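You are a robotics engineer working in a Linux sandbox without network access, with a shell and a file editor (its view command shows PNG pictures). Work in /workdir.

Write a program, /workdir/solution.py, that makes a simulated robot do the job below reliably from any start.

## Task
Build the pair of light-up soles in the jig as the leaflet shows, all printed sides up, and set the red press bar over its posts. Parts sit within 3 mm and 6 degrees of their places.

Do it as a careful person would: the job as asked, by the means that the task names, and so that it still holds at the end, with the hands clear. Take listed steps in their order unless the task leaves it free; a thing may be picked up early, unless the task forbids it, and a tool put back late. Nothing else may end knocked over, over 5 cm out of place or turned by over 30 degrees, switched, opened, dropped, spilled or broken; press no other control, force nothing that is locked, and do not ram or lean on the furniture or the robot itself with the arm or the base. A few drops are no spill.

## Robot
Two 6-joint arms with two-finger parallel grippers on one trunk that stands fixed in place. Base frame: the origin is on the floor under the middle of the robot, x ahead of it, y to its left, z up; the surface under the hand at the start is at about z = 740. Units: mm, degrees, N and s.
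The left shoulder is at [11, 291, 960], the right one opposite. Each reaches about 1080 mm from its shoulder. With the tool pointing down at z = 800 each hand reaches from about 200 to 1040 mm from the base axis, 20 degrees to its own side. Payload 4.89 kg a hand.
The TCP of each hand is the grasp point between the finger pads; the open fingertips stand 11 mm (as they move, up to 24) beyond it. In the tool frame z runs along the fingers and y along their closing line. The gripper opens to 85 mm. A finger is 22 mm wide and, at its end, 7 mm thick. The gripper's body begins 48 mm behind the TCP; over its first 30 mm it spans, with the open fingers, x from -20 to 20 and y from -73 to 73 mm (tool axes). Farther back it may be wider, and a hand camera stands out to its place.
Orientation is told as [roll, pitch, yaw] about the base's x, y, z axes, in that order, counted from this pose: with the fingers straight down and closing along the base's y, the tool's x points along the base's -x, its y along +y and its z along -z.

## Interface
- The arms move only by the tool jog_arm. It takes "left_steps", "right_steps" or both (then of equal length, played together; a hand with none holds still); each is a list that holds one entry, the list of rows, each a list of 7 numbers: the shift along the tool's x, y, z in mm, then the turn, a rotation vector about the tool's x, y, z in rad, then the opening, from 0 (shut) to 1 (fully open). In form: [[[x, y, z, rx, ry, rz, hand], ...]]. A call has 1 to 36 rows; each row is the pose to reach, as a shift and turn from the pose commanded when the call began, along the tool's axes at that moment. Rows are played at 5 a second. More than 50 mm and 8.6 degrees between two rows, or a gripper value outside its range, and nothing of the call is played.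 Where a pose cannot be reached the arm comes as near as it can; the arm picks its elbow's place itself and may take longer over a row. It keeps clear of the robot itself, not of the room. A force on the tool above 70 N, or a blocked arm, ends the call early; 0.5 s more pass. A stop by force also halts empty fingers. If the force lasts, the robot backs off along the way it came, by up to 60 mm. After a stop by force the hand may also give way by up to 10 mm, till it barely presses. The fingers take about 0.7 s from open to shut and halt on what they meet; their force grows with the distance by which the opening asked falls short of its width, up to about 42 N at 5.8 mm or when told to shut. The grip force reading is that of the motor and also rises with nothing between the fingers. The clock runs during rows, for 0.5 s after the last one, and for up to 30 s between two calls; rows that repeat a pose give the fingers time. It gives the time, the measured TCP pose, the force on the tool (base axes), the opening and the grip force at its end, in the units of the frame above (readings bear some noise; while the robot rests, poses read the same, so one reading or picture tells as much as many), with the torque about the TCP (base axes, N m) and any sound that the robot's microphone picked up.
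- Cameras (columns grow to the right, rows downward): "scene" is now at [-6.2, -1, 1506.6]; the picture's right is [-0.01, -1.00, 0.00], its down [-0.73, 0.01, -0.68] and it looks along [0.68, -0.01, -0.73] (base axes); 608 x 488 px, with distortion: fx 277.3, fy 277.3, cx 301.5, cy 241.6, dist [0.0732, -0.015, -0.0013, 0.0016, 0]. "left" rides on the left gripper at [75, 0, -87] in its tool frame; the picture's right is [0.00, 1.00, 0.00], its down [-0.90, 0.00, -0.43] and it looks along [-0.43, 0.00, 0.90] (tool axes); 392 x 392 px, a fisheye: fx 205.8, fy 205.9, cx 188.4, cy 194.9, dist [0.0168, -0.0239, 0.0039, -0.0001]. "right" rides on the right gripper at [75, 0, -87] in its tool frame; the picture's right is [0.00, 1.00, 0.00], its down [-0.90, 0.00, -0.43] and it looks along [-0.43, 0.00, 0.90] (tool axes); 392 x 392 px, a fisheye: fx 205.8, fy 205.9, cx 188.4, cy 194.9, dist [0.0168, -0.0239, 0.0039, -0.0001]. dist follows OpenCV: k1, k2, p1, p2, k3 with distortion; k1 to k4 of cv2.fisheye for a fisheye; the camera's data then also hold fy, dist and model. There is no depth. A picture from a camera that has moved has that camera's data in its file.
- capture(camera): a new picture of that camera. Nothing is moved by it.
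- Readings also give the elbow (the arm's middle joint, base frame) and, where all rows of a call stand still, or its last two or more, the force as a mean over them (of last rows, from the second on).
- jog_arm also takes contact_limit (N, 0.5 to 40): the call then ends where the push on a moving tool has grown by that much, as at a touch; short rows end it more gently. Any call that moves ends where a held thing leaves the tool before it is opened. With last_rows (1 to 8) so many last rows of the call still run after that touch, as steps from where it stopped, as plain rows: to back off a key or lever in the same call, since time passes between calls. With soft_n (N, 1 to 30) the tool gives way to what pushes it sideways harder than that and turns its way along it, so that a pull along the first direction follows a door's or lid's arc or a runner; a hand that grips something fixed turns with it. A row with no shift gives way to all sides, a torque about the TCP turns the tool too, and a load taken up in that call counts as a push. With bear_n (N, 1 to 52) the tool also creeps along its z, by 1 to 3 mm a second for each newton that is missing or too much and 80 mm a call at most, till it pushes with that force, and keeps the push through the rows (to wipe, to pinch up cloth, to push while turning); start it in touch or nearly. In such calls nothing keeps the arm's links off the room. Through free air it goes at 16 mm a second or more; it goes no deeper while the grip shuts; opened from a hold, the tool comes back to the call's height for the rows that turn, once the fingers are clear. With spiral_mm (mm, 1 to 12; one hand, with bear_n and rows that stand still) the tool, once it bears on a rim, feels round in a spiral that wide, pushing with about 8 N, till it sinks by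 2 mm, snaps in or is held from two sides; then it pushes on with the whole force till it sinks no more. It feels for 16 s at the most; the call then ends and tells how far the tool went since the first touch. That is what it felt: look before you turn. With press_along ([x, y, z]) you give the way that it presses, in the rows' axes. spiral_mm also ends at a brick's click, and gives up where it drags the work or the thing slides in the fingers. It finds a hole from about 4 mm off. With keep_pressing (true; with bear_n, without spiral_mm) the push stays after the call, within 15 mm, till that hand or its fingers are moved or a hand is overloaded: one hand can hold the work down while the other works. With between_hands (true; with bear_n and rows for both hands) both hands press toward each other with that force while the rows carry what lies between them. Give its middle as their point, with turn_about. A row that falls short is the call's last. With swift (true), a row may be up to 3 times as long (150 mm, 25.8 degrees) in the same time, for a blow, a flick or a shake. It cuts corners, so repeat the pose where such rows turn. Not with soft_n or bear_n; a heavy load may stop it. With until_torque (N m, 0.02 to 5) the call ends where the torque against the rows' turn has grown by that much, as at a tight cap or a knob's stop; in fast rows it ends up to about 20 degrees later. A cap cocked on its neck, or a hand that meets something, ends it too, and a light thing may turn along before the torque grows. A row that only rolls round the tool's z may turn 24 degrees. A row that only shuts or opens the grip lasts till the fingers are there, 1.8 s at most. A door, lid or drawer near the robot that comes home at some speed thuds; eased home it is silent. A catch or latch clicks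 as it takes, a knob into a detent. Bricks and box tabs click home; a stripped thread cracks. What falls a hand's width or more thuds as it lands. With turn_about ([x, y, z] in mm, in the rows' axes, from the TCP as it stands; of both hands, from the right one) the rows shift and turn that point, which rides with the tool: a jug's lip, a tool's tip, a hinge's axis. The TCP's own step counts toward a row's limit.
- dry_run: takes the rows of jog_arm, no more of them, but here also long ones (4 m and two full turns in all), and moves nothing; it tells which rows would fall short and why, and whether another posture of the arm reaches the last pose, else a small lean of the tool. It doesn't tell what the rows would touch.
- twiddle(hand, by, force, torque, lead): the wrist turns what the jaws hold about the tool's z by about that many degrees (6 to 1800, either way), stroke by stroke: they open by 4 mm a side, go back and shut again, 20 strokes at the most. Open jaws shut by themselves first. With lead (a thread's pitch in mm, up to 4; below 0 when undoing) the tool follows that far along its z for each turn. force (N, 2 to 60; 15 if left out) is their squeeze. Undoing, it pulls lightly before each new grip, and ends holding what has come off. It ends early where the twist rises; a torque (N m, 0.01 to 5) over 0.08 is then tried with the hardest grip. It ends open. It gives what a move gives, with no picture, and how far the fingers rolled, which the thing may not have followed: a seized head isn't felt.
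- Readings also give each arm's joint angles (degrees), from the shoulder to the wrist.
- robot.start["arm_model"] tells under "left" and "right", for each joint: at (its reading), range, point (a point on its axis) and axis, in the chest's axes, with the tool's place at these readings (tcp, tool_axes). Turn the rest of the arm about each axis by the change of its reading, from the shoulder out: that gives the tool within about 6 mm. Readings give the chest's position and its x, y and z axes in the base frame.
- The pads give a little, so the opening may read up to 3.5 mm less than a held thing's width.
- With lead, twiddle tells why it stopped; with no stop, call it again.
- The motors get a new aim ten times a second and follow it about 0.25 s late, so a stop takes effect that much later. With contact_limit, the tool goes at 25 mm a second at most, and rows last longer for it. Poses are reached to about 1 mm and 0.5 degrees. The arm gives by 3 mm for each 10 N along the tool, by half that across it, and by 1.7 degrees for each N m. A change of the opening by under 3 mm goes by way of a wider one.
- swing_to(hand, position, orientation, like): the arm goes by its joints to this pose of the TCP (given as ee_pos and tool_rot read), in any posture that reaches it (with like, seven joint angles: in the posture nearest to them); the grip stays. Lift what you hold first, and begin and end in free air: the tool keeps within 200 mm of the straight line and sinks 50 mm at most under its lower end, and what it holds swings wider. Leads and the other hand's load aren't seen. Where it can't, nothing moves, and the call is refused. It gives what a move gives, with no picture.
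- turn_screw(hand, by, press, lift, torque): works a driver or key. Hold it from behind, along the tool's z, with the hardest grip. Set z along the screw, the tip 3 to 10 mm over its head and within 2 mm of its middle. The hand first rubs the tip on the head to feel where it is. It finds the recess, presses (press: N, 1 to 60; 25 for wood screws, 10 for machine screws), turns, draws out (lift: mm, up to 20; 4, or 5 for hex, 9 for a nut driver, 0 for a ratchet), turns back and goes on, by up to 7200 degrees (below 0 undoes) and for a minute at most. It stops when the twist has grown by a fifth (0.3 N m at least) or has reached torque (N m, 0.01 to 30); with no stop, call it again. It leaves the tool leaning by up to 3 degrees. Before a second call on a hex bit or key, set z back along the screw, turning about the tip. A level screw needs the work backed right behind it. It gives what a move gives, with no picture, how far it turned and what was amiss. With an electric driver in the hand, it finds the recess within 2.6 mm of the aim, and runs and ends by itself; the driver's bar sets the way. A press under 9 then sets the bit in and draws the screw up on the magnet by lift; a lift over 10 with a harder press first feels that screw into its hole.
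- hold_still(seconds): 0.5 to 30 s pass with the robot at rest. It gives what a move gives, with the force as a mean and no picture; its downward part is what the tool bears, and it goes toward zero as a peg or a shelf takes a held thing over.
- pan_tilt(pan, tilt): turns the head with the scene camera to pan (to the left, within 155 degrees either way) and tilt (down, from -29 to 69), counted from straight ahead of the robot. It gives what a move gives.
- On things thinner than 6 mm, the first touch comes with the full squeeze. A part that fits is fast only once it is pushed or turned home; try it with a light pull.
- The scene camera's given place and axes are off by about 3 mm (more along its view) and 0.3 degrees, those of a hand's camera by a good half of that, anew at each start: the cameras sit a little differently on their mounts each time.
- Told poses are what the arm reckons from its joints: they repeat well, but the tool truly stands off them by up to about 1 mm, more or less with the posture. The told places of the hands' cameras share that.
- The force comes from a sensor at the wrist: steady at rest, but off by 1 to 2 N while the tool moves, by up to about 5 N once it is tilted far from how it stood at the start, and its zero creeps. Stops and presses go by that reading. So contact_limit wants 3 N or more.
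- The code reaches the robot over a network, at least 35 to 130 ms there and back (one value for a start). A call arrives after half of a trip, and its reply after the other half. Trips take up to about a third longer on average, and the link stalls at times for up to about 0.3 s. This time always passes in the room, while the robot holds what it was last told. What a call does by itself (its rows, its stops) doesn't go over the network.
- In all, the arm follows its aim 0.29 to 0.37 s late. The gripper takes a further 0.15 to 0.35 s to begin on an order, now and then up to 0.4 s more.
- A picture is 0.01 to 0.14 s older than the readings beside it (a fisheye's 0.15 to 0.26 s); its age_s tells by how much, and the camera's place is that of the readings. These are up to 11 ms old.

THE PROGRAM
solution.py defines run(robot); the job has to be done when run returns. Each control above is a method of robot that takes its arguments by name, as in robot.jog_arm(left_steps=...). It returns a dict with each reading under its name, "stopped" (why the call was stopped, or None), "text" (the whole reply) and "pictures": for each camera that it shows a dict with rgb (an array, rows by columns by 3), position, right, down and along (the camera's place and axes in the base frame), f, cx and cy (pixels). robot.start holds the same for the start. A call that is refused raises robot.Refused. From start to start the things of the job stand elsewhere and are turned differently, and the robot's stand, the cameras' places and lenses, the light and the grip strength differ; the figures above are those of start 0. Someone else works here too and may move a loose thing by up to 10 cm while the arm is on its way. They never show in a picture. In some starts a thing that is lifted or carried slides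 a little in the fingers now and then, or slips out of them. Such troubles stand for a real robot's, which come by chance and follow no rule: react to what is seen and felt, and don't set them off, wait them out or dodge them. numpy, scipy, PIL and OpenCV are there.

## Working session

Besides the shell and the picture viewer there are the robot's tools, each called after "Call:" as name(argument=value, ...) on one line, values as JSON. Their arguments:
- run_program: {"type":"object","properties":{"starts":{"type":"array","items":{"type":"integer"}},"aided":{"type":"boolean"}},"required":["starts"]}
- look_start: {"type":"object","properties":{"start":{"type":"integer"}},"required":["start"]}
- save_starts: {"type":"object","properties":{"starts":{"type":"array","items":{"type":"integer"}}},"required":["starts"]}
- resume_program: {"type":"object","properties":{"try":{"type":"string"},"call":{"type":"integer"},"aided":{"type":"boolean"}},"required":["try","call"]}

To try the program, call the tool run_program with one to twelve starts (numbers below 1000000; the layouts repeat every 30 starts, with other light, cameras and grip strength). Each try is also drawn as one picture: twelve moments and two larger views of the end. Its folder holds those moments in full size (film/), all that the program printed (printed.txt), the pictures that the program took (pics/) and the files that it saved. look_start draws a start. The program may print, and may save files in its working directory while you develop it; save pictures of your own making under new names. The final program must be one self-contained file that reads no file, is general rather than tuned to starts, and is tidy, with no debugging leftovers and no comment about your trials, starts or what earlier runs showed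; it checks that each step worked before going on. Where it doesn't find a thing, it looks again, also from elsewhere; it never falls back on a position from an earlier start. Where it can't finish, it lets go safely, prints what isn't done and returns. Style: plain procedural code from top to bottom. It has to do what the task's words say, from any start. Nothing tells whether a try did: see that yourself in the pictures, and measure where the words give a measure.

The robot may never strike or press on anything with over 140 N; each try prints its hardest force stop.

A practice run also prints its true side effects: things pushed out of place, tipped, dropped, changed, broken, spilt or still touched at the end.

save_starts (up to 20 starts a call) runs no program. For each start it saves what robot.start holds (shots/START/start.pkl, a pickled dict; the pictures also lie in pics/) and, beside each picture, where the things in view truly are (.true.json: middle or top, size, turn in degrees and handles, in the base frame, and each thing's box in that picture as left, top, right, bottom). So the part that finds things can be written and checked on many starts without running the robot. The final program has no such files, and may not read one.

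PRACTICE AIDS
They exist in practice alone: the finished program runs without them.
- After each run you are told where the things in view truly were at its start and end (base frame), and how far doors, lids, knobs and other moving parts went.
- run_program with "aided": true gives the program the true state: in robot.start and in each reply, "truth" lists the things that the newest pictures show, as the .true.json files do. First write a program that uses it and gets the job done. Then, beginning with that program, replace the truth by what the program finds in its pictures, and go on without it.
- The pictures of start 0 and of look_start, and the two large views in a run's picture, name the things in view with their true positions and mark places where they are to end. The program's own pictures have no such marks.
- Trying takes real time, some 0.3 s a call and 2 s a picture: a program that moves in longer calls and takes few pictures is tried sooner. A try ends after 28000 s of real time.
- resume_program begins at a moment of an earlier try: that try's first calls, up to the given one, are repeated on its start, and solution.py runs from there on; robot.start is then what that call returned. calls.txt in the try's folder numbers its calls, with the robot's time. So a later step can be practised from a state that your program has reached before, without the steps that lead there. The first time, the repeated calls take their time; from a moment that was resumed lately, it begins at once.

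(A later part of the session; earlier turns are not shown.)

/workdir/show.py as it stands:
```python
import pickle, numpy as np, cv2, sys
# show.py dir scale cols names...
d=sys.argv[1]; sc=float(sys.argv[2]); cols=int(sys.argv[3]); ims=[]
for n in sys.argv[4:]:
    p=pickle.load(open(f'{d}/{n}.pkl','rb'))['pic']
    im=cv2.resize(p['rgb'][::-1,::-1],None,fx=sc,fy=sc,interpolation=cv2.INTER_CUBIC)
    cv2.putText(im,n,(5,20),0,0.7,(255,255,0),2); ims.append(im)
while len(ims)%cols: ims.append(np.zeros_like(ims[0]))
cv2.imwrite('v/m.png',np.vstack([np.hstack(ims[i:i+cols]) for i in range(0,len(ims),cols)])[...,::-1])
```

View /workdir/v/m.png

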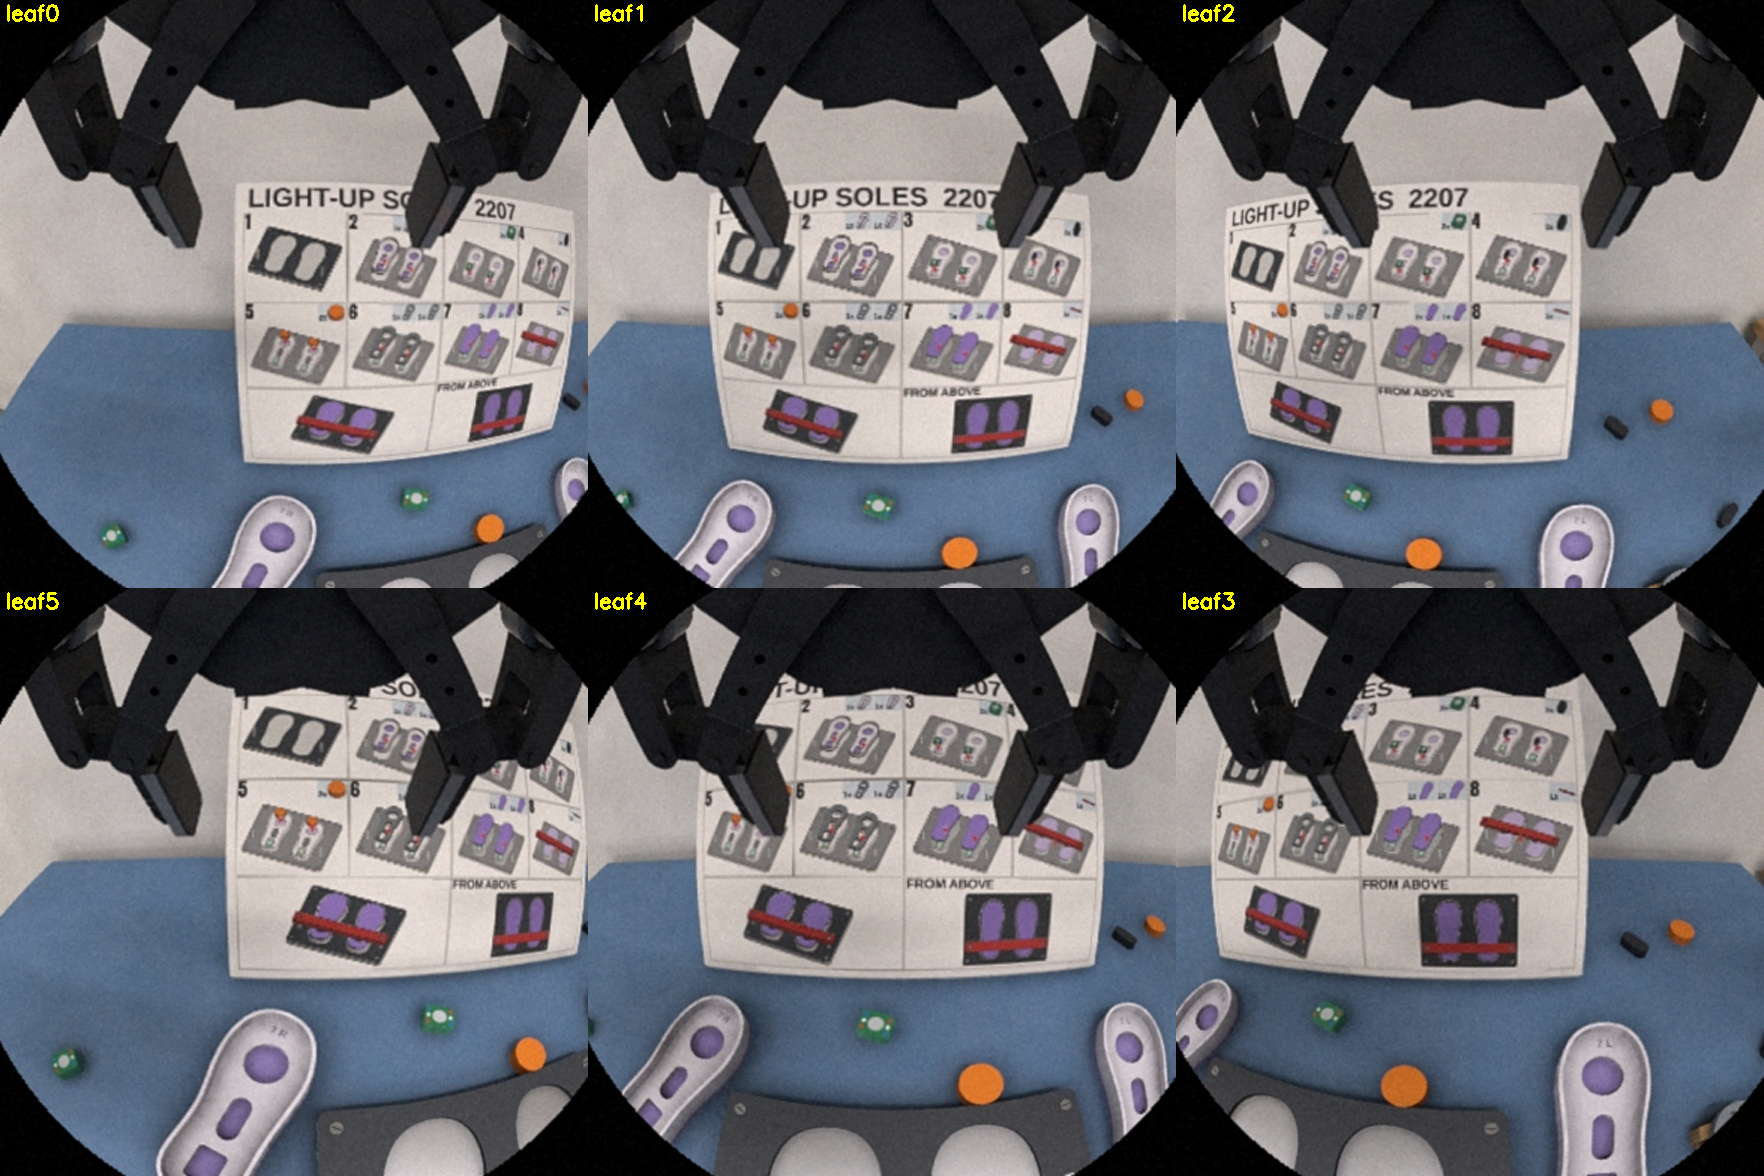

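```bash
cd /workdir; python3 show.py runs/003_start0 1.6 3 jig0 jig1 jig2 out0 light0 rest0; cp v/m.png v/m1.png;  python3 show.py runs/003_start0 1.6 3 bar0 arch0 rest1 out1 toe0
```

```text
(no output)
```

View /workdir/v/m1.png

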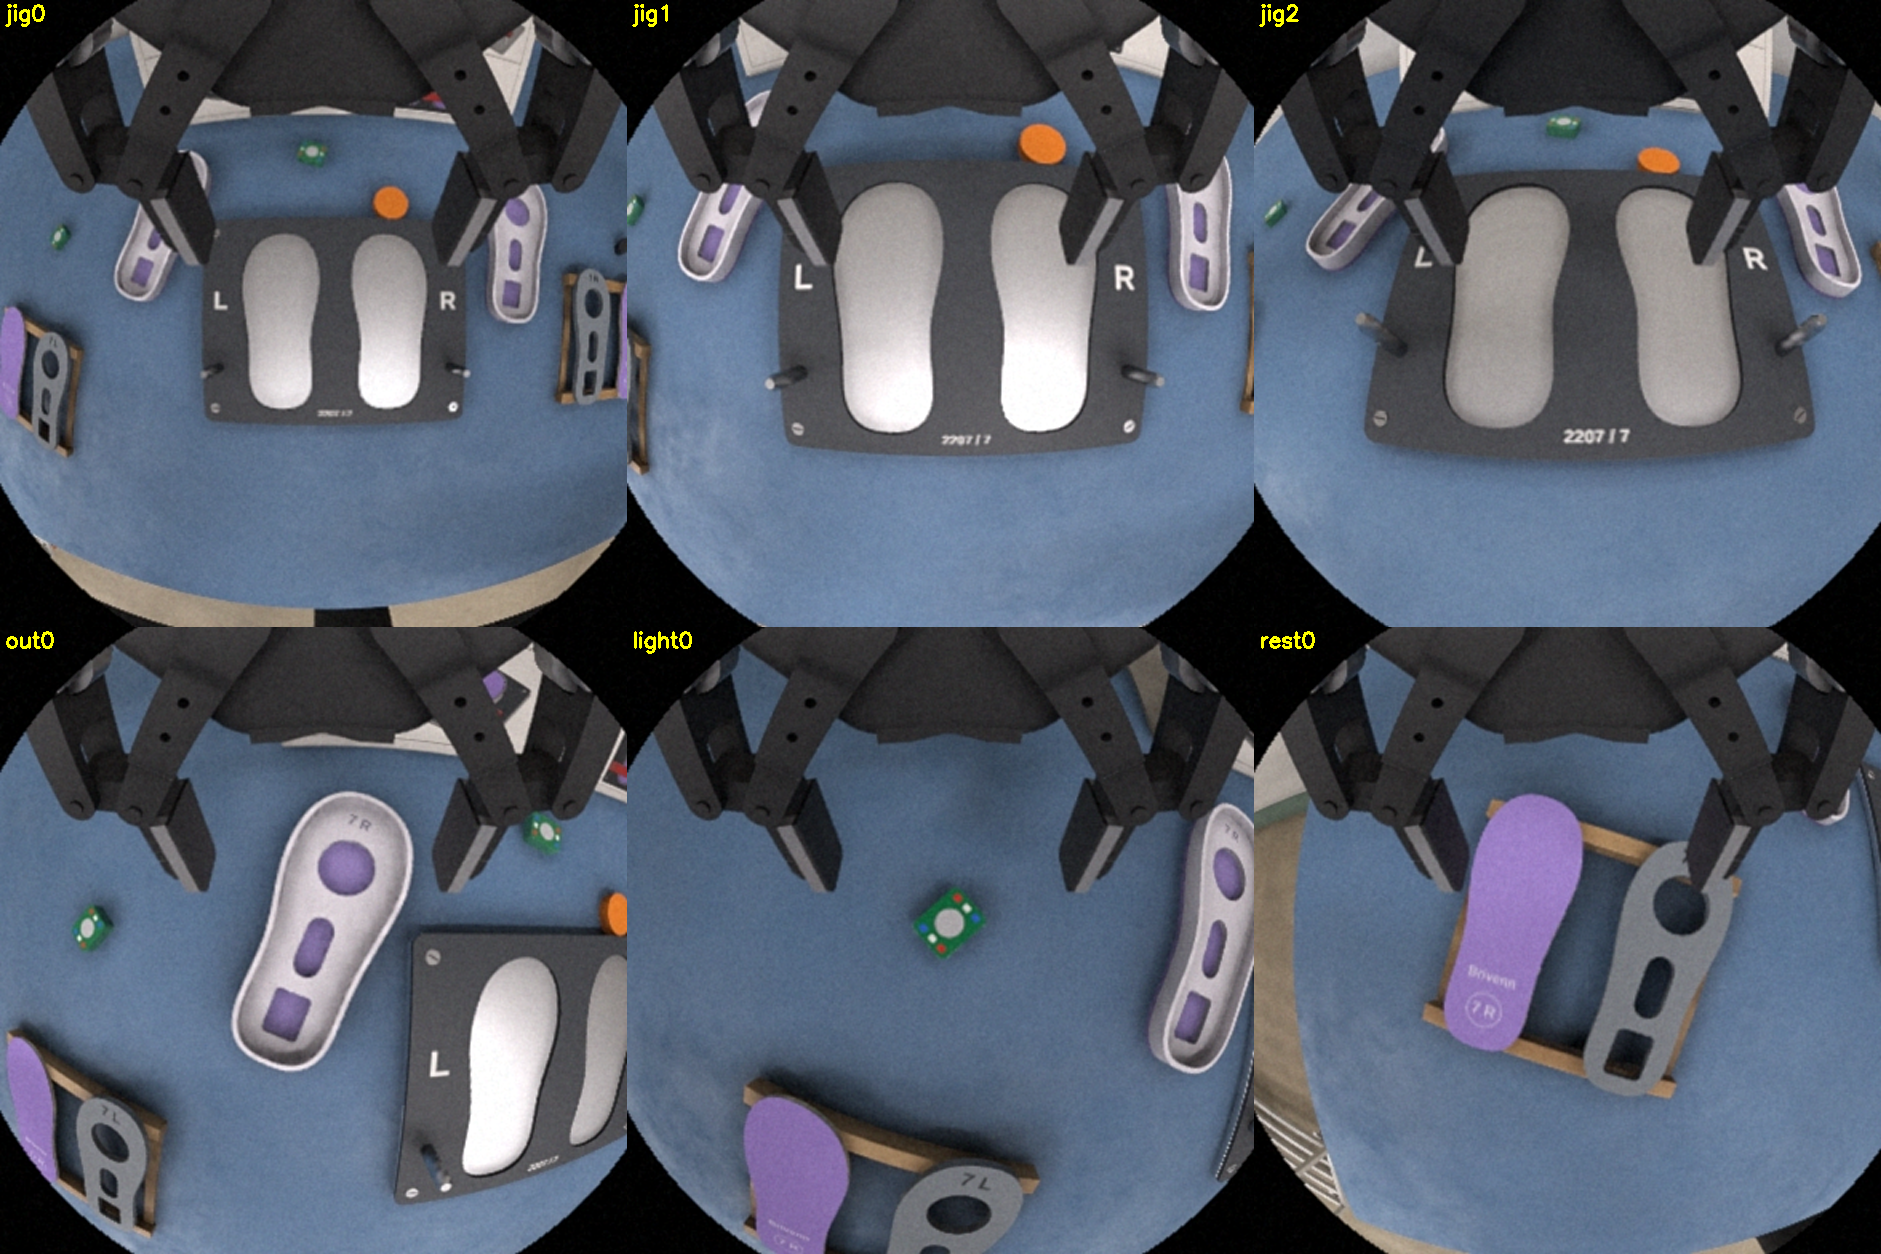

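View /workdir/v/m.png

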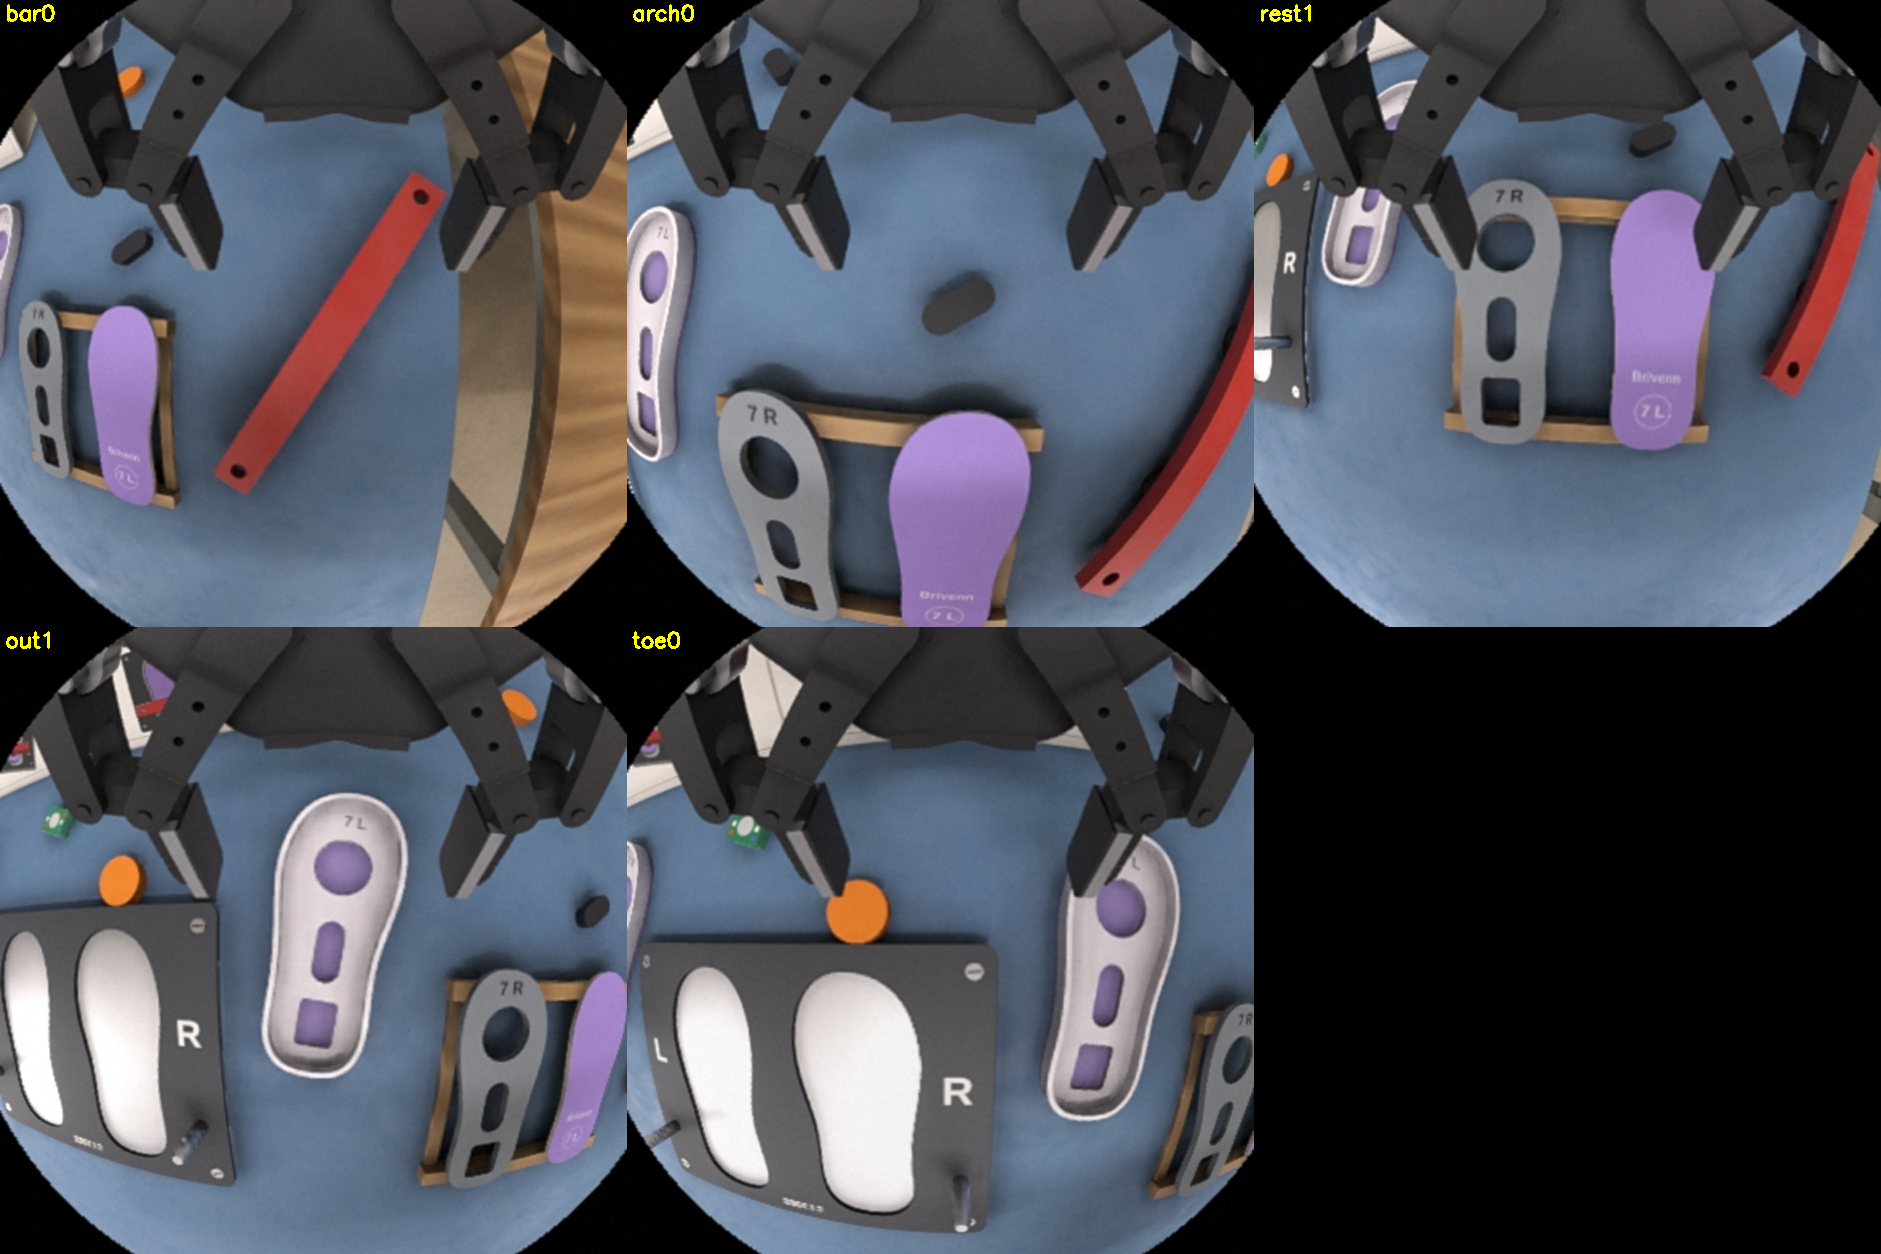

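```bash
cd /workdir; cat > lib0.py <<'E'
import numpy as np, cv2, pickle
from scipy.spatial.transform import Rotation as Rot
np.set_printoptions(precision=2,suppress=True,linewidth=200)
R0=np.diag([-1.,1.,-1.])
S={}
def rot(r,p,y): return Rot.from_euler('xyz',[r,p,y],degrees=True).as_matrix()@R0
def upd(r):
    S['r']=r; return r
def pose(h):
    r=S['r']; return np.array(r[h+'_ee_pos'],float), rot(*r[h+'_tool_rot'])
def init(robot):
    upd(robot.start)
    for h in('left','right'): S[h+'c']=pose(h)
def move(robot,h,p,rpy,grip=None,step=45,hold=2,**kw):
    if grip is None: grip=S.get(h+'g',1.0)
    S[h+'g']=grip
    R=rot(*rpy); p=np.array(p,float)
    while True:
        p0,Ra=S[h+'c']
        d=Ra.T@(p-p0); w=Rot.from_matrix(Ra.T@R).as_rotvec()
        n=max(1,int(np.ceil(max(np.linalg.norm(d)/step,np.degrees(np.linalg.norm(w))/8))))
        m=min(n,36-hold)
        rows=[[*(d*k/n),*(w*k/n),grip] for k in range(1,m+1)]
        rows+= [rows[-1]]*hold
        r=upd(robot.jog_arm(**{h+'_steps':[[[float(x) for x in q] for q in rows]]},**kw))
        S[h+'c']=(p0+Ra@d*m/n, Ra@Rot.from_rotvec(w*m/n).as_matrix())
        if r['stopped'] or 'out of reach' in r['text']:
            S[h+'c']=pose(h); return r
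        if m==n: return r
def err(h):
    p,R=pose(h); p0,Ra=S[h+'c']
    return np.r_[p-p0, np.degrees(Rot.from_matrix(R@Ra.T).as_rotvec())]
def cap(robot,c,name):
    r=robot.capture(camera=c)
    pic=r['pictures'][c]
    pickle.dump({'pic':pic,'hand':c,'r':{k:v for k,v in S['r'].items() if k!='pictures'},'truth':r.get('truth')},open(name+'.pkl','wb'))
    return pic
E
cat lib0.py > solution.py; cat >> solution.py <<'E'
def run(robot):
    init(robot)
    h='left'
    for p,rpy in [([500,200,900],[0,0,0]),([500,200,800],[0,0,0]),([550,100,800],[0,0,30]),([450,300,800],[0,0,-60]),([480,200,800],[0,0,0])]:
        move(robot,h,p,rpy,hold=0); print('move',err(h))
        for i in range(3):
            upd(robot.hold_still(seconds=0.5)); print('  still',err(h))
    p=np.array([480,200,800.])
    for d in [[.3,0,0]]*4+[[-.3,0,0]]*4+[[0,.3,0]]*4+[[0,-.3,0]]*4+[[0,0,.3]]*3+[[0,0,-.3]]*3:
        p=p+d; move(robot,h,p,[0,0,0],hold=1); print(d,p,pose(h)[0],err(h))
    for y in [.2,.4,.6,.8,.6,.4,.2,0]:
        move(robot,h,p,[0,0,y],hold=1); print(y,err(h))
    for g in [1,.85,.7,.55,.4,.25,.1,0]:
        r=move(robot,h,[480,200,775],[0,0,0],grip=g,hold=4); f0=r['left_contact_force']; print('g',g,r['left_finger_gap'],r['left_finger_force'],f0,err(h))
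        r=move(robot,h,[480,200,745],[0,0,0],step=1,hold=0,contact_limit=4); print('  touch',r['stopped'],r['left_ee_pos'],r['left_contact_force'],r['t'])
        r=upd(robot.hold_still(seconds=1)); print('  ',r['left_ee_pos'],r['left_contact_force'])
        if g==1: print(r['text'])
        z=r['left_ee_pos'][2]
        for dz in (-1,-2,-3,-1,0,1):
            r=move(robot,h,[480,200,z+dz],[0,0,0],hold=3); print('     ',dz,r['left_ee_pos'],r['left_contact_force'],r['left_finger_gap'])
        move(robot,h,[480,200,775],[0,0,0])
E
```

```text
(no output)
```

Call:
run_program(starts=[0], aided=true)

```text
start 0: the program ran to its end; ended at 201 s after 130 calls; force stops 0; side effects: none; picture: runs/004_start0/film.png
truly, at the start (base frame, mm): left outsole middle [746.0, -147.0, 749.0], turned -100.0 degrees; light module middle [838.0, 73.0, 746.0], turned 161.0 degrees; arch support middle [765.0, -350.0, 746.0], turned -150.0 degrees; toe cushion middle [782.0, -6.0, 746.0], turned -85.0 degrees; left midsole middle [574.0, 403.0, 759.0], turned -109.0 degrees; left insole middle [639.0, -348.0, 758.0], turned -95.0 degrees; right outsole middle [767.0, 232.0, 749.0], turned -112.0 degrees; light module middle [769.0, 394.0, 746.0], turned -139.0 degrees; arch support middle [927.0, -232.0, 746.0], turned 124.0 degrees; toe cushion middle [942.0, -307.0, 746.0], turned -72.0 degrees; right midsole middle [644.0, -255.0, 759.0], turned -92.0 degrees; right insole middle [602.0, 492.0, 758.0], turned -106.0 degrees; press bar middle [699.0, -503.0, 752.0], turned -34.0 degrees; wooden rest middle [639.0, -301.0, 748.0], turned -93.0 degrees
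truly, at the end (base frame, mm): left outsole middle [746.0, -147.0, 749.0], turned -100.0 degrees; light module middle [838.0, 73.0, 746.0], turned 161.0 degrees; arch support middle [765.0, -350.0, 746.0], turned -150.0 degrees; toe cushion middle [782.0, -6.0, 746.0], turned -85.0 degrees; left midsole middle [574.0, 403.0, 759.0], turned -109.0 degrees; left insole middle [639.0, -348.0, 758.0], turned -95.0 degrees; right outsole middle [767.0, 232.0, 749.0], turned -112.0 degrees; light module middle [769.0, 394.0, 746.0], turned -139.0 degrees; arch support middle [927.0, -232.0, 746.0], turned 124.0 degrees; toe cushion middle [942.0, -307.0, 746.0], turned -72.0 degrees; right midsole middle [644.0, -255.0, 759.0], turned -92.0 degrees; right insole middle [602.0, 492.0, 758.0], turned -106.0 degrees; press bar middle [699.0, -503.0, 752.0], turned -34.0 degrees; wooden rest middle [585.0, 448.0, 748.0], turned -108.0 degrees; wooden rest middle [639.0, -301.0, 748.0], turned -93.0 degrees
] [-0.4 -0.4 -0.1  0.   0.1 -0.1]
  touch stopped in row 15 (left hand): the force on the tool changed by as much as was asked; the commanded pose now lies on the row's line, as far along as the tool got [480.0, 200.6, 762.8] [0.2, 0.0, 0.9] 137.9
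   [479.9, 200.6, 762.8] [0.1, -0.1, 0.5]
      -1 [479.8, 199.6, 762.7] [0.0, 1.4, 3.3] 34.5
      -2 [479.8, 199.6, 762.7] [-0.8, 0.5, 6.0] 34.5
      -3 [479.8, 199.6, 762.7] [-1.5, 0.7, 8.4] 34.5
      -1 [479.7, 199.7, 762.8] [-1.0, 0.4, 3.5] 34.5
      0 [479.7, 199.6, 762.8] [0.0, -0.3, 0.6] 34.5
      1 [479.9, 199.9, 763.7] [0.3, -0.2, 0.2] 34.5
g 0.25 21.2 0.1 [0.0, -0.3, -0.2] [-0.4  0.  -0.1 -0.  -0.4 -0.1]
  touch stopped in row 14 (left hand): the force on the tool changed by as much as was asked; the commanded pose now lies on the row's line, as far along as the tool got [479.9, 199.8, 763.7] [0.6, -0.6, 0.8] 155.0
   [479.9, 199.8, 763.7] [0.0, -0.4, 0.5]
      -1 [480.1, 199.8, 763.6] [0.5, -0.2, 3.2] 21.2
      -2 [480.1, 199.8, 763.6] [-0.5, 0.2, 6.6] 21.2
      -3 [480.1, 199.8, 763.6] [-1.1, 0.5, 9.3] 21.2
      -1 [480.1, 199.8, 763.6] [0.2, 0.3, 3.8] 21.2
      0 [480.1, 199.7, 763.7] [0.1, 0.0, 0.5] 21.2
      1 [480.3, 199.7, 764.6] [0.4, 0.0, 0.0] 21.2
g 0.1 8.8 0.0 [0.3, 0.4, 0.0] [-0.5 -0.4  0.   0.   0.1 -0.1]
  touch stopped in row 14 (left hand): the force on the tool changed by as much as was asked; the commanded pose now lies on the row's line, as far along as the tool got [479.7, 199.4, 763.9] [0.0, -0.3, 1.3] 172.1
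   [479.7, 199.4, 763.9] [0.0, -0.1, 0.7]
      -1 [479.8, 200.1, 763.8] [0.2, -1.7, 3.2] 8.8
      -2 [479.8, 200.0, 763.8] [-1.0, -0.4, 6.3] 8.8
      -3 [479.8, 200.2, 763.8] [-1.5, -2.5, 8.6] 8.8
      -1 [479.8, 200.1, 763.8] [-0.4, -0.6, 3.6] 8.8
      0 [479.8, 200.0, 763.9] [-0.1, -0.1, 0.8] 8.8
      1 [479.7, 200.7, 764.9] [0.0, 0.0, 0.0] 8.8
g 0 0.0 33.3 [0.4, 0.0, 0.0] [-0.3  0.6  0.3 -0.   0.1  0.4]
  touch stopped in row 14 (left hand): the force on the tool changed by as much as was asked; the commanded pose now lies on the row's line, as far along as the tool got [480.1, 200.6, 763.6] [0.5, -0.1, 0.9] 189.3
   [480.1, 200.6, 763.6] [0.2, 0.0, 0.8]
      -1 [480.0, 199.8, 763.2] [-0.6, 0.6, 3.4] 0.0
      -2 [480.0, 199.8, 763.2] [-1.1, 0.8, 6.0] 0.0
      -3 [480.0, 199.8, 763.1] [-1.8, 1.1, 8.8] 0.0
      -1 [480.0, 199.8, 763.2] [-0.5, 0.7, 3.5] 0.0
      0 [480.0, 199.8, 763.2] [0.0, -0.1, 0.4] 0.0
      1 [480.2, 200.0, 764.5] [-0.1, 0.0, 0.3] 0.0
```

```bash
cd /workdir; cat $(ls -d runs/* | tail -1)/printed.txt
```

```text
move [ 0.1 -0.5  0.3 -0.1  0.   0. ]
  still [ 0.  -0.7  0.4  0.   0.   0. ]
  still [ 0.  -0.7  0.4  0.   0.   0. ]
  still [ 0.  -0.7  0.4  0.   0.   0. ]
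move [-0.4  0.4 -0.5  0.   0.1  0. ]
  still [-0.6  0.4 -0.5  0.   0.   0. ]
  still [-0.6  0.4 -0.5  0.   0.   0. ]
  still [-0.6  0.4 -0.5  0.   0.   0. ]
move [ 0.2 -0.4  0.3  0.   0.   0. ]
  still [ 0.1   0.1   0.3  -0.09 -0.05 -0.1 ]
  still [ 0.1   0.1   0.3  -0.09 -0.05 -0.1 ]
  still [ 0.1   0.1   0.3  -0.09 -0.05 -0.1 ]
move [-0.3   0.5   0.1  -0.04 -0.14  0.1 ]
  still [-0.3   0.    0.    0.1  -0.17  0.2 ]
  still [-0.3   0.    0.    0.1  -0.17  0.2 ]
  still [-0.3   0.    0.    0.1  -0.17  0.2 ]
move [-0.4 -0.2 -0.4  0.1  0.2  0.1]
  still [-0.3  0.1 -0.3  0.   0.2 -0.1]
  still [-0.3  0.1 -0.3  0.   0.2 -0.1]
  still [-0.3  0.1 -0.3  0.   0.2 -0.1]
[0.3, 0, 0] [480.3 200.  800. ] [479.7 200.1 799.7] [-0.6  0.1 -0.3  0.   0.2 -0.1]
[0.3, 0, 0] [480.6 200.  800. ] [480.6 200.1 799.6] [ 0.   0.1 -0.4  0.   0.2 -0. ]
[0.3, 0, 0] [480.9 200.  800. ] [480.6 200.1 799.6] [-0.3  0.1 -0.4  0.   0.2 -0.1]
[0.3, 0, 0] [481.2 200.  800. ] [480.6 200.1 799.6] [-0.6  0.1 -0.4  0.   0.2 -0.1]
[-0.3, 0, 0] [480.9 200.  800. ] [480.6 200.1 799.6] [-0.3  0.1 -0.4  0.   0.2 -0.1]
[-0.3, 0, 0] [480.6 200.  800. ] [480.6 200.1 799.6] [ 0.   0.1 -0.4  0.   0.2 -0.1]
[-0.3, 0, 0] [480.3 200.  800. ] [480.6 200.1 799.6] [ 0.3  0.1 -0.4  0.   0.2 -0.1]
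[-0.3, 0, 0] [480. 200. 800.] [479.7 199.9 799.7] [-0.3 -0.1 -0.3  0.   0.2 -0.1]
[0, 0.3, 0] [480.  200.3 800. ] [479.8 199.9 799.7] [-0.2 -0.4 -0.3  0.   0.2 -0.1]
[0, 0.3, 0] [480.  200.6 800. ] [479.8 199.9 799.7] [-0.2 -0.7 -0.3  0.   0.2 -0.1]
[0, 0.3, 0] [480.  200.9 800. ] [479.6 200.9 799.7] [-0.4 -0.  -0.3  0.   0.2 -0. ]
[0, 0.3, 0] [480.  201.2 800. ] [479.6 200.9 799.7] [-0.4 -0.3 -0.3  0.   0.2 -0.1]
[0, -0.3, 0] [480.  200.9 800. ] [479.6 200.9 799.7] [-0.4 -0.  -0.3  0.   0.2 -0.1]
[0, -0.3, 0] [480.  200.6 800. ] [479.6 200.9 799.7] [-0.4  0.3 -0.3  0.   0.2 -0.1]
[0, -0.3, 0] [480.  200.3 800. ] [479.8 199.9 799.8] [-0.2 -0.4 -0.2  0.   0.2 -0.1]
[0, -0.3, 0] [480. 200. 800.] [479.9 199.9 799.8] [-0.1 -0.1 -0.2  0.   0.2 -0.1]
[0, 0, 0.3] [480.  200.  800.3] [479.8 199.9 799.8] [-0.2 -0.1 -0.5  0.   0.2 -0.1]
[0, 0, 0.3] [480.  200.  800.6] [479.8 199.9 800.7] [-0.2 -0.1  0.1  0.   0.2 -0.1]
[0, 0, 0.3] [480.  200.  800.9] [479.8 199.9 800.7] [-0.2 -0.1 -0.2  0.   0.2 -0.1]
[0, 0, -0.3] [480.  200.  800.6] [479.8 199.9 800.7] [-0.2 -0.1  0.1  0.   0.2 -0.1]
[0, 0, -0.3] [480.  200.  800.3] [479.8 199.9 800.7] [-0.2 -0.1  0.4  0.   0.2 -0.1]
[0, 0, -0.3] [480. 200. 800.] [479.8 199.9 799.8] [-0.2 -0.1 -0.2  0.   0.2 -0.1]
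0.2 [-0.1 -0.1 -0.2 -0.   0.2 -0.3]
0.4 [-0.2 -0.1 -0.2 -0.   0.2  0. ]
0.6 [-0.2 -0.1 -0.2 -0.   0.2 -0.2]
0.8 [-0.1 -0.2 -0.2 -0.   0.2  0.1]
0.6 [-0.2 -0.2 -0.2 -0.   0.2 -0.2]
0.4 [-0.2 -0.2 -0.2 -0.   0.2  0. ]
0.2 [-0.2 -0.2 -0.2 -0.   0.2  0.2]
0 [-0.2 -0.2 -0.2  0.   0.2 -0.1]
g 1 85.2 0.0 [0.1, 0.1, 0.6] [-0.2  0.  -0.2  0.   0.2 -0.1]
  touch stopped in row 27 (left hand): the force on the tool changed by as much as was asked; the commanded pose now lies on the row's line, as far along as the tool got [480.0, 199.6, 750.5] [0.4, 0.1, 0.6] 65.9
   [480.0, 199.6, 750.5] [0.2, 0.1, 0.5]
t: 67.4
left_ee_pos: [480.0, 199.6, 750.5]
left_tool_rot: [0.0, 0.2, -0.1]
left_contact_force: [0.2, 0.1, 0.5]
left_mean force: [0.23, 0.05, 0.53]
left_wrist_torque: [-0.03, 0.03, 0.0]
left_finger_gap: 85.2
left_finger_force: 0.3
left_joint angles: [11.3, 25.3, 0.0, 128.3, 153.5, 90.0, 11.2]
left_elbow: [237.2, 378.1, 1344.0]
right_ee_pos: [666.1, -410.4, 1075.5]
right_tool_rot: [0.0, 0.0, 0.0]
right_contact_force: [-0.4, 0.6, -0.6]
right_mean force: [-0.51, 0.47, -0.48]
right_wrist_torque: [-0.09, -0.07, 0.01]
right_finger_gap: 85.2
right_finger_force: 0.1
right_joint angles: [-11.9, 14.0, 0.0, 84.0, 98.0, 90.0, -11.9]
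right_elbow: [161.9, -434.1, 1371.9]
chest position: [-0.1, 0.1, 959.9]
chest axes: [[1.0, 0.0, 0.0], [0.0, 1.0, 0.0], [0.0, 0.0, 1.0]]
head pan, tilt: [-0.7, 46.8]
      -1 [480.0, 200.0, 750.5] [0.0, -1.3, 2.9] 85.2
      -2 [480.0, 200.0, 750.5] [-1.0, 0.3, 5.8] 85.2
      -3 [480.0, 200.0, 750.4] [-1.5, 0.4, 8.6] 85.5
      -1 [480.0, 200.0, 750.5] [-0.5, -0.1, 3.6] 85.2
      0 [479.9, 200.0, 750.6] [0.4, 0.1, 0.4] 85.2
      1 [480.0, 200.1, 751.4] [0.4, 0.1, 0.3] 85.2
g 0.85 72.4 0.0 [0.0, 0.2, -0.4] [-0.3  0.1 -0.2 -0.  -0.3 -0.1]
  touch stopped in row 22 (left hand): the force on the tool changed by as much as was asked; the commanded pose now lies on the row's line, as far along as the tool got [479.9, 200.7, 755.2] [-0.1, -0.3, 0.6] 84.6
   [479.9, 200.7, 755.2] [0.1, -0.4, 0.8]
      -1 [480.1, 199.9, 755.1] [0.4, 1.3, 3.2] 72.4
      -2 [480.1, 199.8, 755.0] [-0.9, 0.3, 5.8] 72.8
      -3 [480.1, 199.7, 754.9] [-1.4, 0.5, 8.7] 72.8
      -1 [480.1, 199.9, 755.0] [-0.3, 1.0, 3.7] 72.4
      0 [480.1, 199.8, 755.1] [-0.1, -0.3, 0.7] 72.4
      1 [480.1, 199.8, 756.2] [0.3, -0.4, -0.2] 72.4
g 0.7 59.1 0.1 [0.4, 0.2, -0.3] [ 0.  -0.1  0.1 -0.   0.2  0.4]
  touch stopped in row 19 (left hand): the force on the tool changed by as much as was asked; the commanded pose now lies on the row's line, as far along as the tool got [480.6, 199.5, 758.7] [0.0, -0.1, 0.6] 102.8
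   [480.6, 199.5, 758.7] [0.2, 0.1, 0.4]
      -1 [479.8, 200.0, 758.6] [-0.1, 0.0, 3.2] 59.1
      -2 [479.8, 200.0, 758.6] [-0.5, 0.1, 5.7] 59.5
      -3 [479.8, 199.9, 758.5] [-1.1, 0.0, 8.2] 59.5
      -1 [479.8, 200.0, 758.6] [0.2, 0.5, 3.5] 59.1
      0 [479.8, 200.0, 758.6] [0.3, -0.2, 0.1] 59.1
      1 [479.7, 200.1, 759.7] [0.4, 0.0, 0.0] 59.1
g 0.55 47.2 0.0 [0.1, 0.0, -0.3] [-0.7  0.1  0.2  0.   0.1 -0.1]
  touch stopped in row 16 (left hand): the force on the tool changed by as much as was asked; the commanded pose now lies on the row's line, as far along as the tool got [479.7, 200.0, 761.0] [0.3, -0.3, 0.4] 120.5
   [479.7, 200.0, 761.0] [0.1, -0.3, 0.4]
      -1 [479.7, 200.0, 761.0] [-0.3, -0.2, 3.1] 47.2
      -2 [479.7, 199.9, 761.0] [-1.0, -0.1, 6.0] 47.2
      -3 [479.7, 199.9, 760.9] [-1.6, 0.2, 8.5] 47.6
      -1 [479.7, 199.9, 761.0] [-0.4, 0.2, 3.7] 47.2
      0 [479.7, 199.9, 761.0] [0.3, -0.3, 0.5] 47.2
      1 [479.7, 199.9, 762.1] [0.3, -0.1, 0.3] 47.2
g 0.4 34.5 0.0 [0.3, 0.0, -0.2] [-0.4 -0.4 -0.1  0.   0.1 -0.1]
  touch stopped in row 15 (left hand): the force on the tool changed by as much as was asked; the commanded pose now lies on the row's line, as far along as the tool got [480.0, 200.6, 762.8] [0.2, 0.0, 0.9] 137.9
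   [479.9, 200.6, 762.8] [0.1, -0.1, 0.5]
      -1 [479.8, 199.6, 762.7] [0.0, 1.4, 3.3] 34.5
      -2 [479.8, 199.6, 762.7] [-0.8, 0.5, 6.0] 34.5
      -3 [479.8, 199.6, 762.7] [-1.5, 0.7, 8.4] 34.5
      -1 [479.7, 199.7, 762.8] [-1.0, 0.4, 3.5] 34.5
      0 [479.7, 199.6, 762.8] [0.0, -0.3, 0.6] 34.5
      1 [479.9, 199.9, 763.7] [0.3, -0.2, 0.2] 34.5
g 0.25 21.2 0.1 [0.0, -0.3, -0.2] [-0.4  0.  -0.1 -0.  -0.4 -0.1]
  touch stopped in row 14 (left hand): the force on the tool changed by as much as was asked; the commanded pose now lies on the row's line, as far along as the tool got [479.9, 199.8, 763.7] [0.6, -0.6, 0.8] 155.0
   [479.9, 199.8, 763.7] [0.0, -0.4, 0.5]
      -1 [480.1, 199.8, 763.6] [0.5, -0.2, 3.2] 21.2
      -2 [480.1, 199.8, 763.6] [-0.5, 0.2, 6.6] 21.2
      -3 [480.1, 199.8, 763.6] [-1.1, 0.5, 9.3] 21.2
      -1 [480.1, 199.8, 763.6] [0.2, 0.3, 3.8] 21.2
      0 [480.1, 199.7, 763.7] [0.1, 0.0, 0.5] 21.2
      1 [480.3, 199.7, 764.6] [0.4, 0.0, 0.0] 21.2
g 0.1 8.8 0.0 [0.3, 0.4, 0.0] [-0.5 -0.4  0.   0.   0.1 -0.1]
  touch stopped in row 14 (left hand): the force on the tool changed by as much as was asked; the commanded pose now lies on the row's line, as far along as the tool got [479.7, 199.4, 763.9] [0.0, -0.3, 1.3] 172.1
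   [479.7, 199.4, 763.9] [0.0, -0.1, 0.7]
      -1 [479.8, 200.1, 763.8] [0.2, -1.7, 3.2] 8.8
      -2 [479.8, 200.0, 763.8] [-1.0, -0.4, 6.3] 8.8
      -3 [479.8, 200.2, 763.8] [-1.5, -2.5, 8.6] 8.8
      -1 [479.8, 200.1, 763.8] [-0.4, -0.6, 3.6] 8.8
      0 [479.8, 200.0, 763.9] [-0.1, -0.1, 0.8] 8.8
      1 [479.7, 200.7, 764.9] [0.0, 0.0, 0.0] 8.8
g 0 0.0 33.3 [0.4, 0.0, 0.0] [-0.3  0.6  0.3 -0.   0.1  0.4]
  touch stopped in row 14 (left hand): the force on the tool changed by as much as was asked; the commanded pose now lies on the row's line, as far along as the tool got [480.1, 200.6, 763.6] [0.5, -0.1, 0.9] 189.3
   [480.1, 200.6, 763.6] [0.2, 0.0, 0.8]
      -1 [480.0, 199.8, 763.2] [-0.6, 0.6, 3.4] 0.0
      -2 [480.0, 199.8, 763.2] [-1.1, 0.8, 6.0] 0.0
      -3 [480.0, 199.8, 763.1] [-1.8, 1.1, 8.8] 0.0
      -1 [480.0, 199.8, 763.2] [-0.5, 0.7, 3.5] 0.0
      0 [480.0, 199.8, 763.2] [0.0, -0.1, 0.4] 0.0
      1 [480.2, 200.0, 764.5] [-0.1, 0.0, 0.3] 0.0
```

```bash
cd /workdir; cat > camlib.py <<'E'
import numpy as np, cv2, pickle
from scipy.spatial.transform import Rotation as Rot
np.set_printoptions(precision=2,suppress=True,linewidth=200)
def load(f): return pickle.load(open(f,'rb'))
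def cam(pic,corr=None):
    R=np.array([pic['right'],pic['down'],pic['along']],float).T
    U,_,V=np.linalg.svd(R); R=U@V
    p=np.array(pic['position'],float)
    if corr is not None:
        p=p+R@corr[:3]; R=R@Rot.from_rotvec(corr[3:]).as_matrix()
    return p,R
def project(pic,P,corr=None):
    p,R=cam(pic,corr); Q=(P-p)@R
    k=pic['dist']
    if pic['model']=='fisheye':
        r=np.hypot(Q[...,0],Q[...,1]); th=np.arctan2(r,Q[...,2]); t2=th*th
        s=th*(1+t2*(k[0]+t2*(k[1]+t2*(k[2]+t2*k[3]))))/np.maximum(r,1e-9)
        x,y=Q[...,0]*s,Q[...,1]*s
    else:
        a,b=Q[...,0]/Q[...,2],Q[...,1]/Q[...,2]; r2=a*a+b*b
        s=1+r2*(k[0]+r2*(k[1]+r2*k[4]))
        x=a*s+2*k[2]*a*b+k[3]*(r2+2*a*a); y=b*s+k[2]*(r2+2*b*b)+2*k[3]*a*b
    return np.stack([pic['f']*x+pic['cx'],pic['fy']*y+pic['cy']],-1)
def rectify(pic,c,yaw,z,w,h,res,corr=None):
    "rows: local +y up; cols: local +x; yaw = turn of the local frame"
    xs=(np.arange(int(w/res))+.5)*res-w/2; ys=-((np.arange(int(h/res))+.5)*res-h/2)
    X,Y=np.meshgrid(xs,ys); a=np.radians(yaw)
    P=np.stack([c[0]+X*np.cos(a)-Y*np.sin(a),c[1]+X*np.sin(a)+Y*np.cos(a),np.full_like(X,z)],-1)
    uv=project(pic,P,corr).astype(np.float32)
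    return cv2.remap(pic['rgb'],uv[...,0],uv[...,1],cv2.INTER_CUBIC)
def grid(im,w,h,res,step=10):
    im=im.copy()
    for x in np.arange(-int(w/2/step)*step,w/2,step):
        for y in np.arange(-int(h/2/step)*step,h/2,step):
            cv2.circle(im,(int((x+w/2)/res),int((h/2-y)/res)),2 if (x%50==0 and y%50==0) else 1,(255,255,0) if x or y else (255,0,0),-1)
    return im
def save(ims,cols,f='v/m.png'):
    ims=list(ims)
    while len(ims)%cols: ims.append(np.zeros_like(ims[0]))
    cv2.imwrite(f,np.vstack([np.hstack(ims[i:i+cols]) for i in range(0,len(ims),cols)])[...,::-1])
E
python3 - <<'E'
from camlib import *
p=load('runs/003_start0/jig1.pkl')['pic']
save([grid(rectify(p,(660,58),-90,752,320,260,0.4),320,260,0.4)],1)
E
```

```text
(no output)
```

View /workdir/v/m.png

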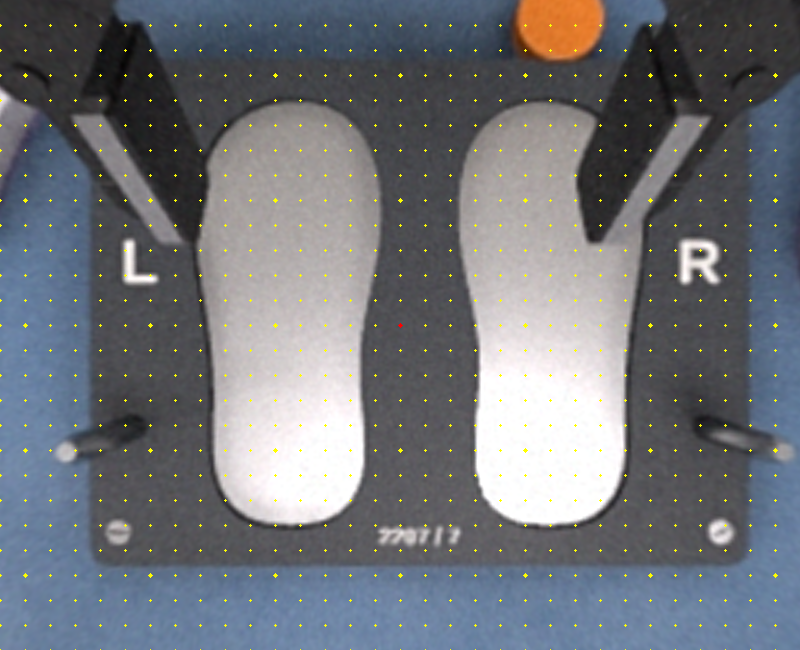

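```bash
cd /workdir; cat lib0.py > solution.py; cat >> solution.py <<'E'
def view(robot,h,name,t,hgt,yaw,pitch=0,back=0):
    R=rot(0,pitch,yaw)
    a=np.radians(yaw); c=np.array([t[0]-back*np.cos(a),t[1]-back*np.sin(a),740+hgt])
    p=c-R@np.array([75,0,-87.])
    r=move(robot,h,p,[0,pitch,yaw],hold=2)
    if r['stopped'] or 'out of reach' in r['text']: print(name,'short')
    cap(robot,h,name)
def probe(robot,h,name,x,y,yaw,z0=800):
    move(robot,h,[x,y,850],[0,0,yaw],grip=0.05,hold=0)
    move(robot,h,[x,y,z0],[0,0,yaw],hold=2)
    r=move(robot,h,[x,y,760],[0,0,yaw],step=2,hold=0,contact_limit=3)
    print('probe',name,round(r[h+'_ee_pos'][2]-23.8-740,1),r[h+'_contact_force'])
    move(robot,h,[x,y,850],[0,0,yaw],hold=0)
def loc(c,yaw,x,y):
    a=np.radians(yaw); return c[0]+x*np.cos(a)-y*np.sin(a),c[1]+x*np.sin(a)+y*np.cos(a)
def run(robot):
    init(robot)
    move(robot,'right',[500,-600,1000],[0,0,0])
    J=(665,50); h='left'; i=0
    for yaw,hg,back in [(0,230,0),(0,190,60),(-45,220,0),(-90,220,0),(-90,190,60),(-135,220,0),(45,220,0),(90,220,0),(90,190,60)]:
        view(robot,h,f'L_jig{i}',J,hg,yaw,0,back); i+=1
    for t in [(650,102),(650,-2),(600,160),(600,-60)]:
        view(robot,h,f'L_jig{i}',t,175,0,0,0); i+=1
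    for n,t in [('outR',(767,232)),('light',(769,394)),('midL',(574,403)),('insR',(602,492))]:
        for i,(yaw,hg,back) in enumerate([(-20,175,0),(-20,150,50),(-110,160,0),(-110,150,50),(70,150,50)]):
            view(robot,h,f'L_{n}{i}',t,hg-(25 if n=='light' else 0),yaw,0,back)
    probe(robot,h,'table',500,100,0)
    probe(robot,h,'jigtop',650,50,0)
    probe(robot,h,'cavity',665,102,0)
    probe(robot,h,'outfloor',*loc((767,232),-112,0,66),68)
    probe(robot,h,'toepocket',*loc((767,232),-112,0,42),68)
    probe(robot,h,'rim',*loc((767,232),-112,0,-82),-22)
    probe(robot,h,'insole',*loc((602,492),-106,0,0),-16)
    probe(robot,h,'midsole',*loc((574,403),-109,0,-30),-19)
    probe(robot,h,'light',769,394,0)
    move(robot,h,[700,60,1000],[0,-30,0],grip=1)
    for i,(y,u) in enumerate([(155,40),(50,40),(-55,40),(-55,-40),(50,-40),(155,-40)]):
        n=np.array([-np.cos(np.radians(27)),0,np.sin(np.radians(27))]); up=np.array([n[2],0,-n[0]])
        c=np.array([960,y,873])+n*165+up*(u+40)
        R=rot(0,-37,0); move(robot,h,c-R@np.array([75,0,-87.]),[0,-37,0],contact_limit=6); cap(robot,h,f'leaf{i}')
    move(robot,h,[700,60,1000],[0,-30,0],grip=1)
    move(robot,h,[500,600,1000],[0,0,0])
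    h='right'; i=0
    for yaw,hg,back in [(0,230,0),(0,190,60),(45,220,0),(90,220,0),(90,190,60),(135,220,0),(-45,220,0),(-90,220,0)]:
        view(robot,h,f'R_jig{i}',J,hg,yaw,0,back); i+=1
    for n,t in [('outL',(746,-147)),('arch',(765,-350)),('midR',(644,-255)),('insL',(639,-348)),('bar',(699,-503))]:
        for i,(yaw,hg,back) in enumerate([(0,175,0),(0,150,50),(90,160,0),(90,150,50),(-90,150,50)]):
            view(robot,h,f'R_{n}{i}',t,hg-(25 if n=='arch' else 0)+(20 if n=='bar' else 0),yaw,0,back)
    view(robot,h,'R_bar5',(699,-503),90,56,-30,170)
    move(robot,h,[600,-500,900],[0,0,0])
    probe(robot,h,'bar',699,-503,0)
    probe(robot,h,'table',500,-300,0)
    robot.capture(camera='scene')
E
```

```text
(no output)
```

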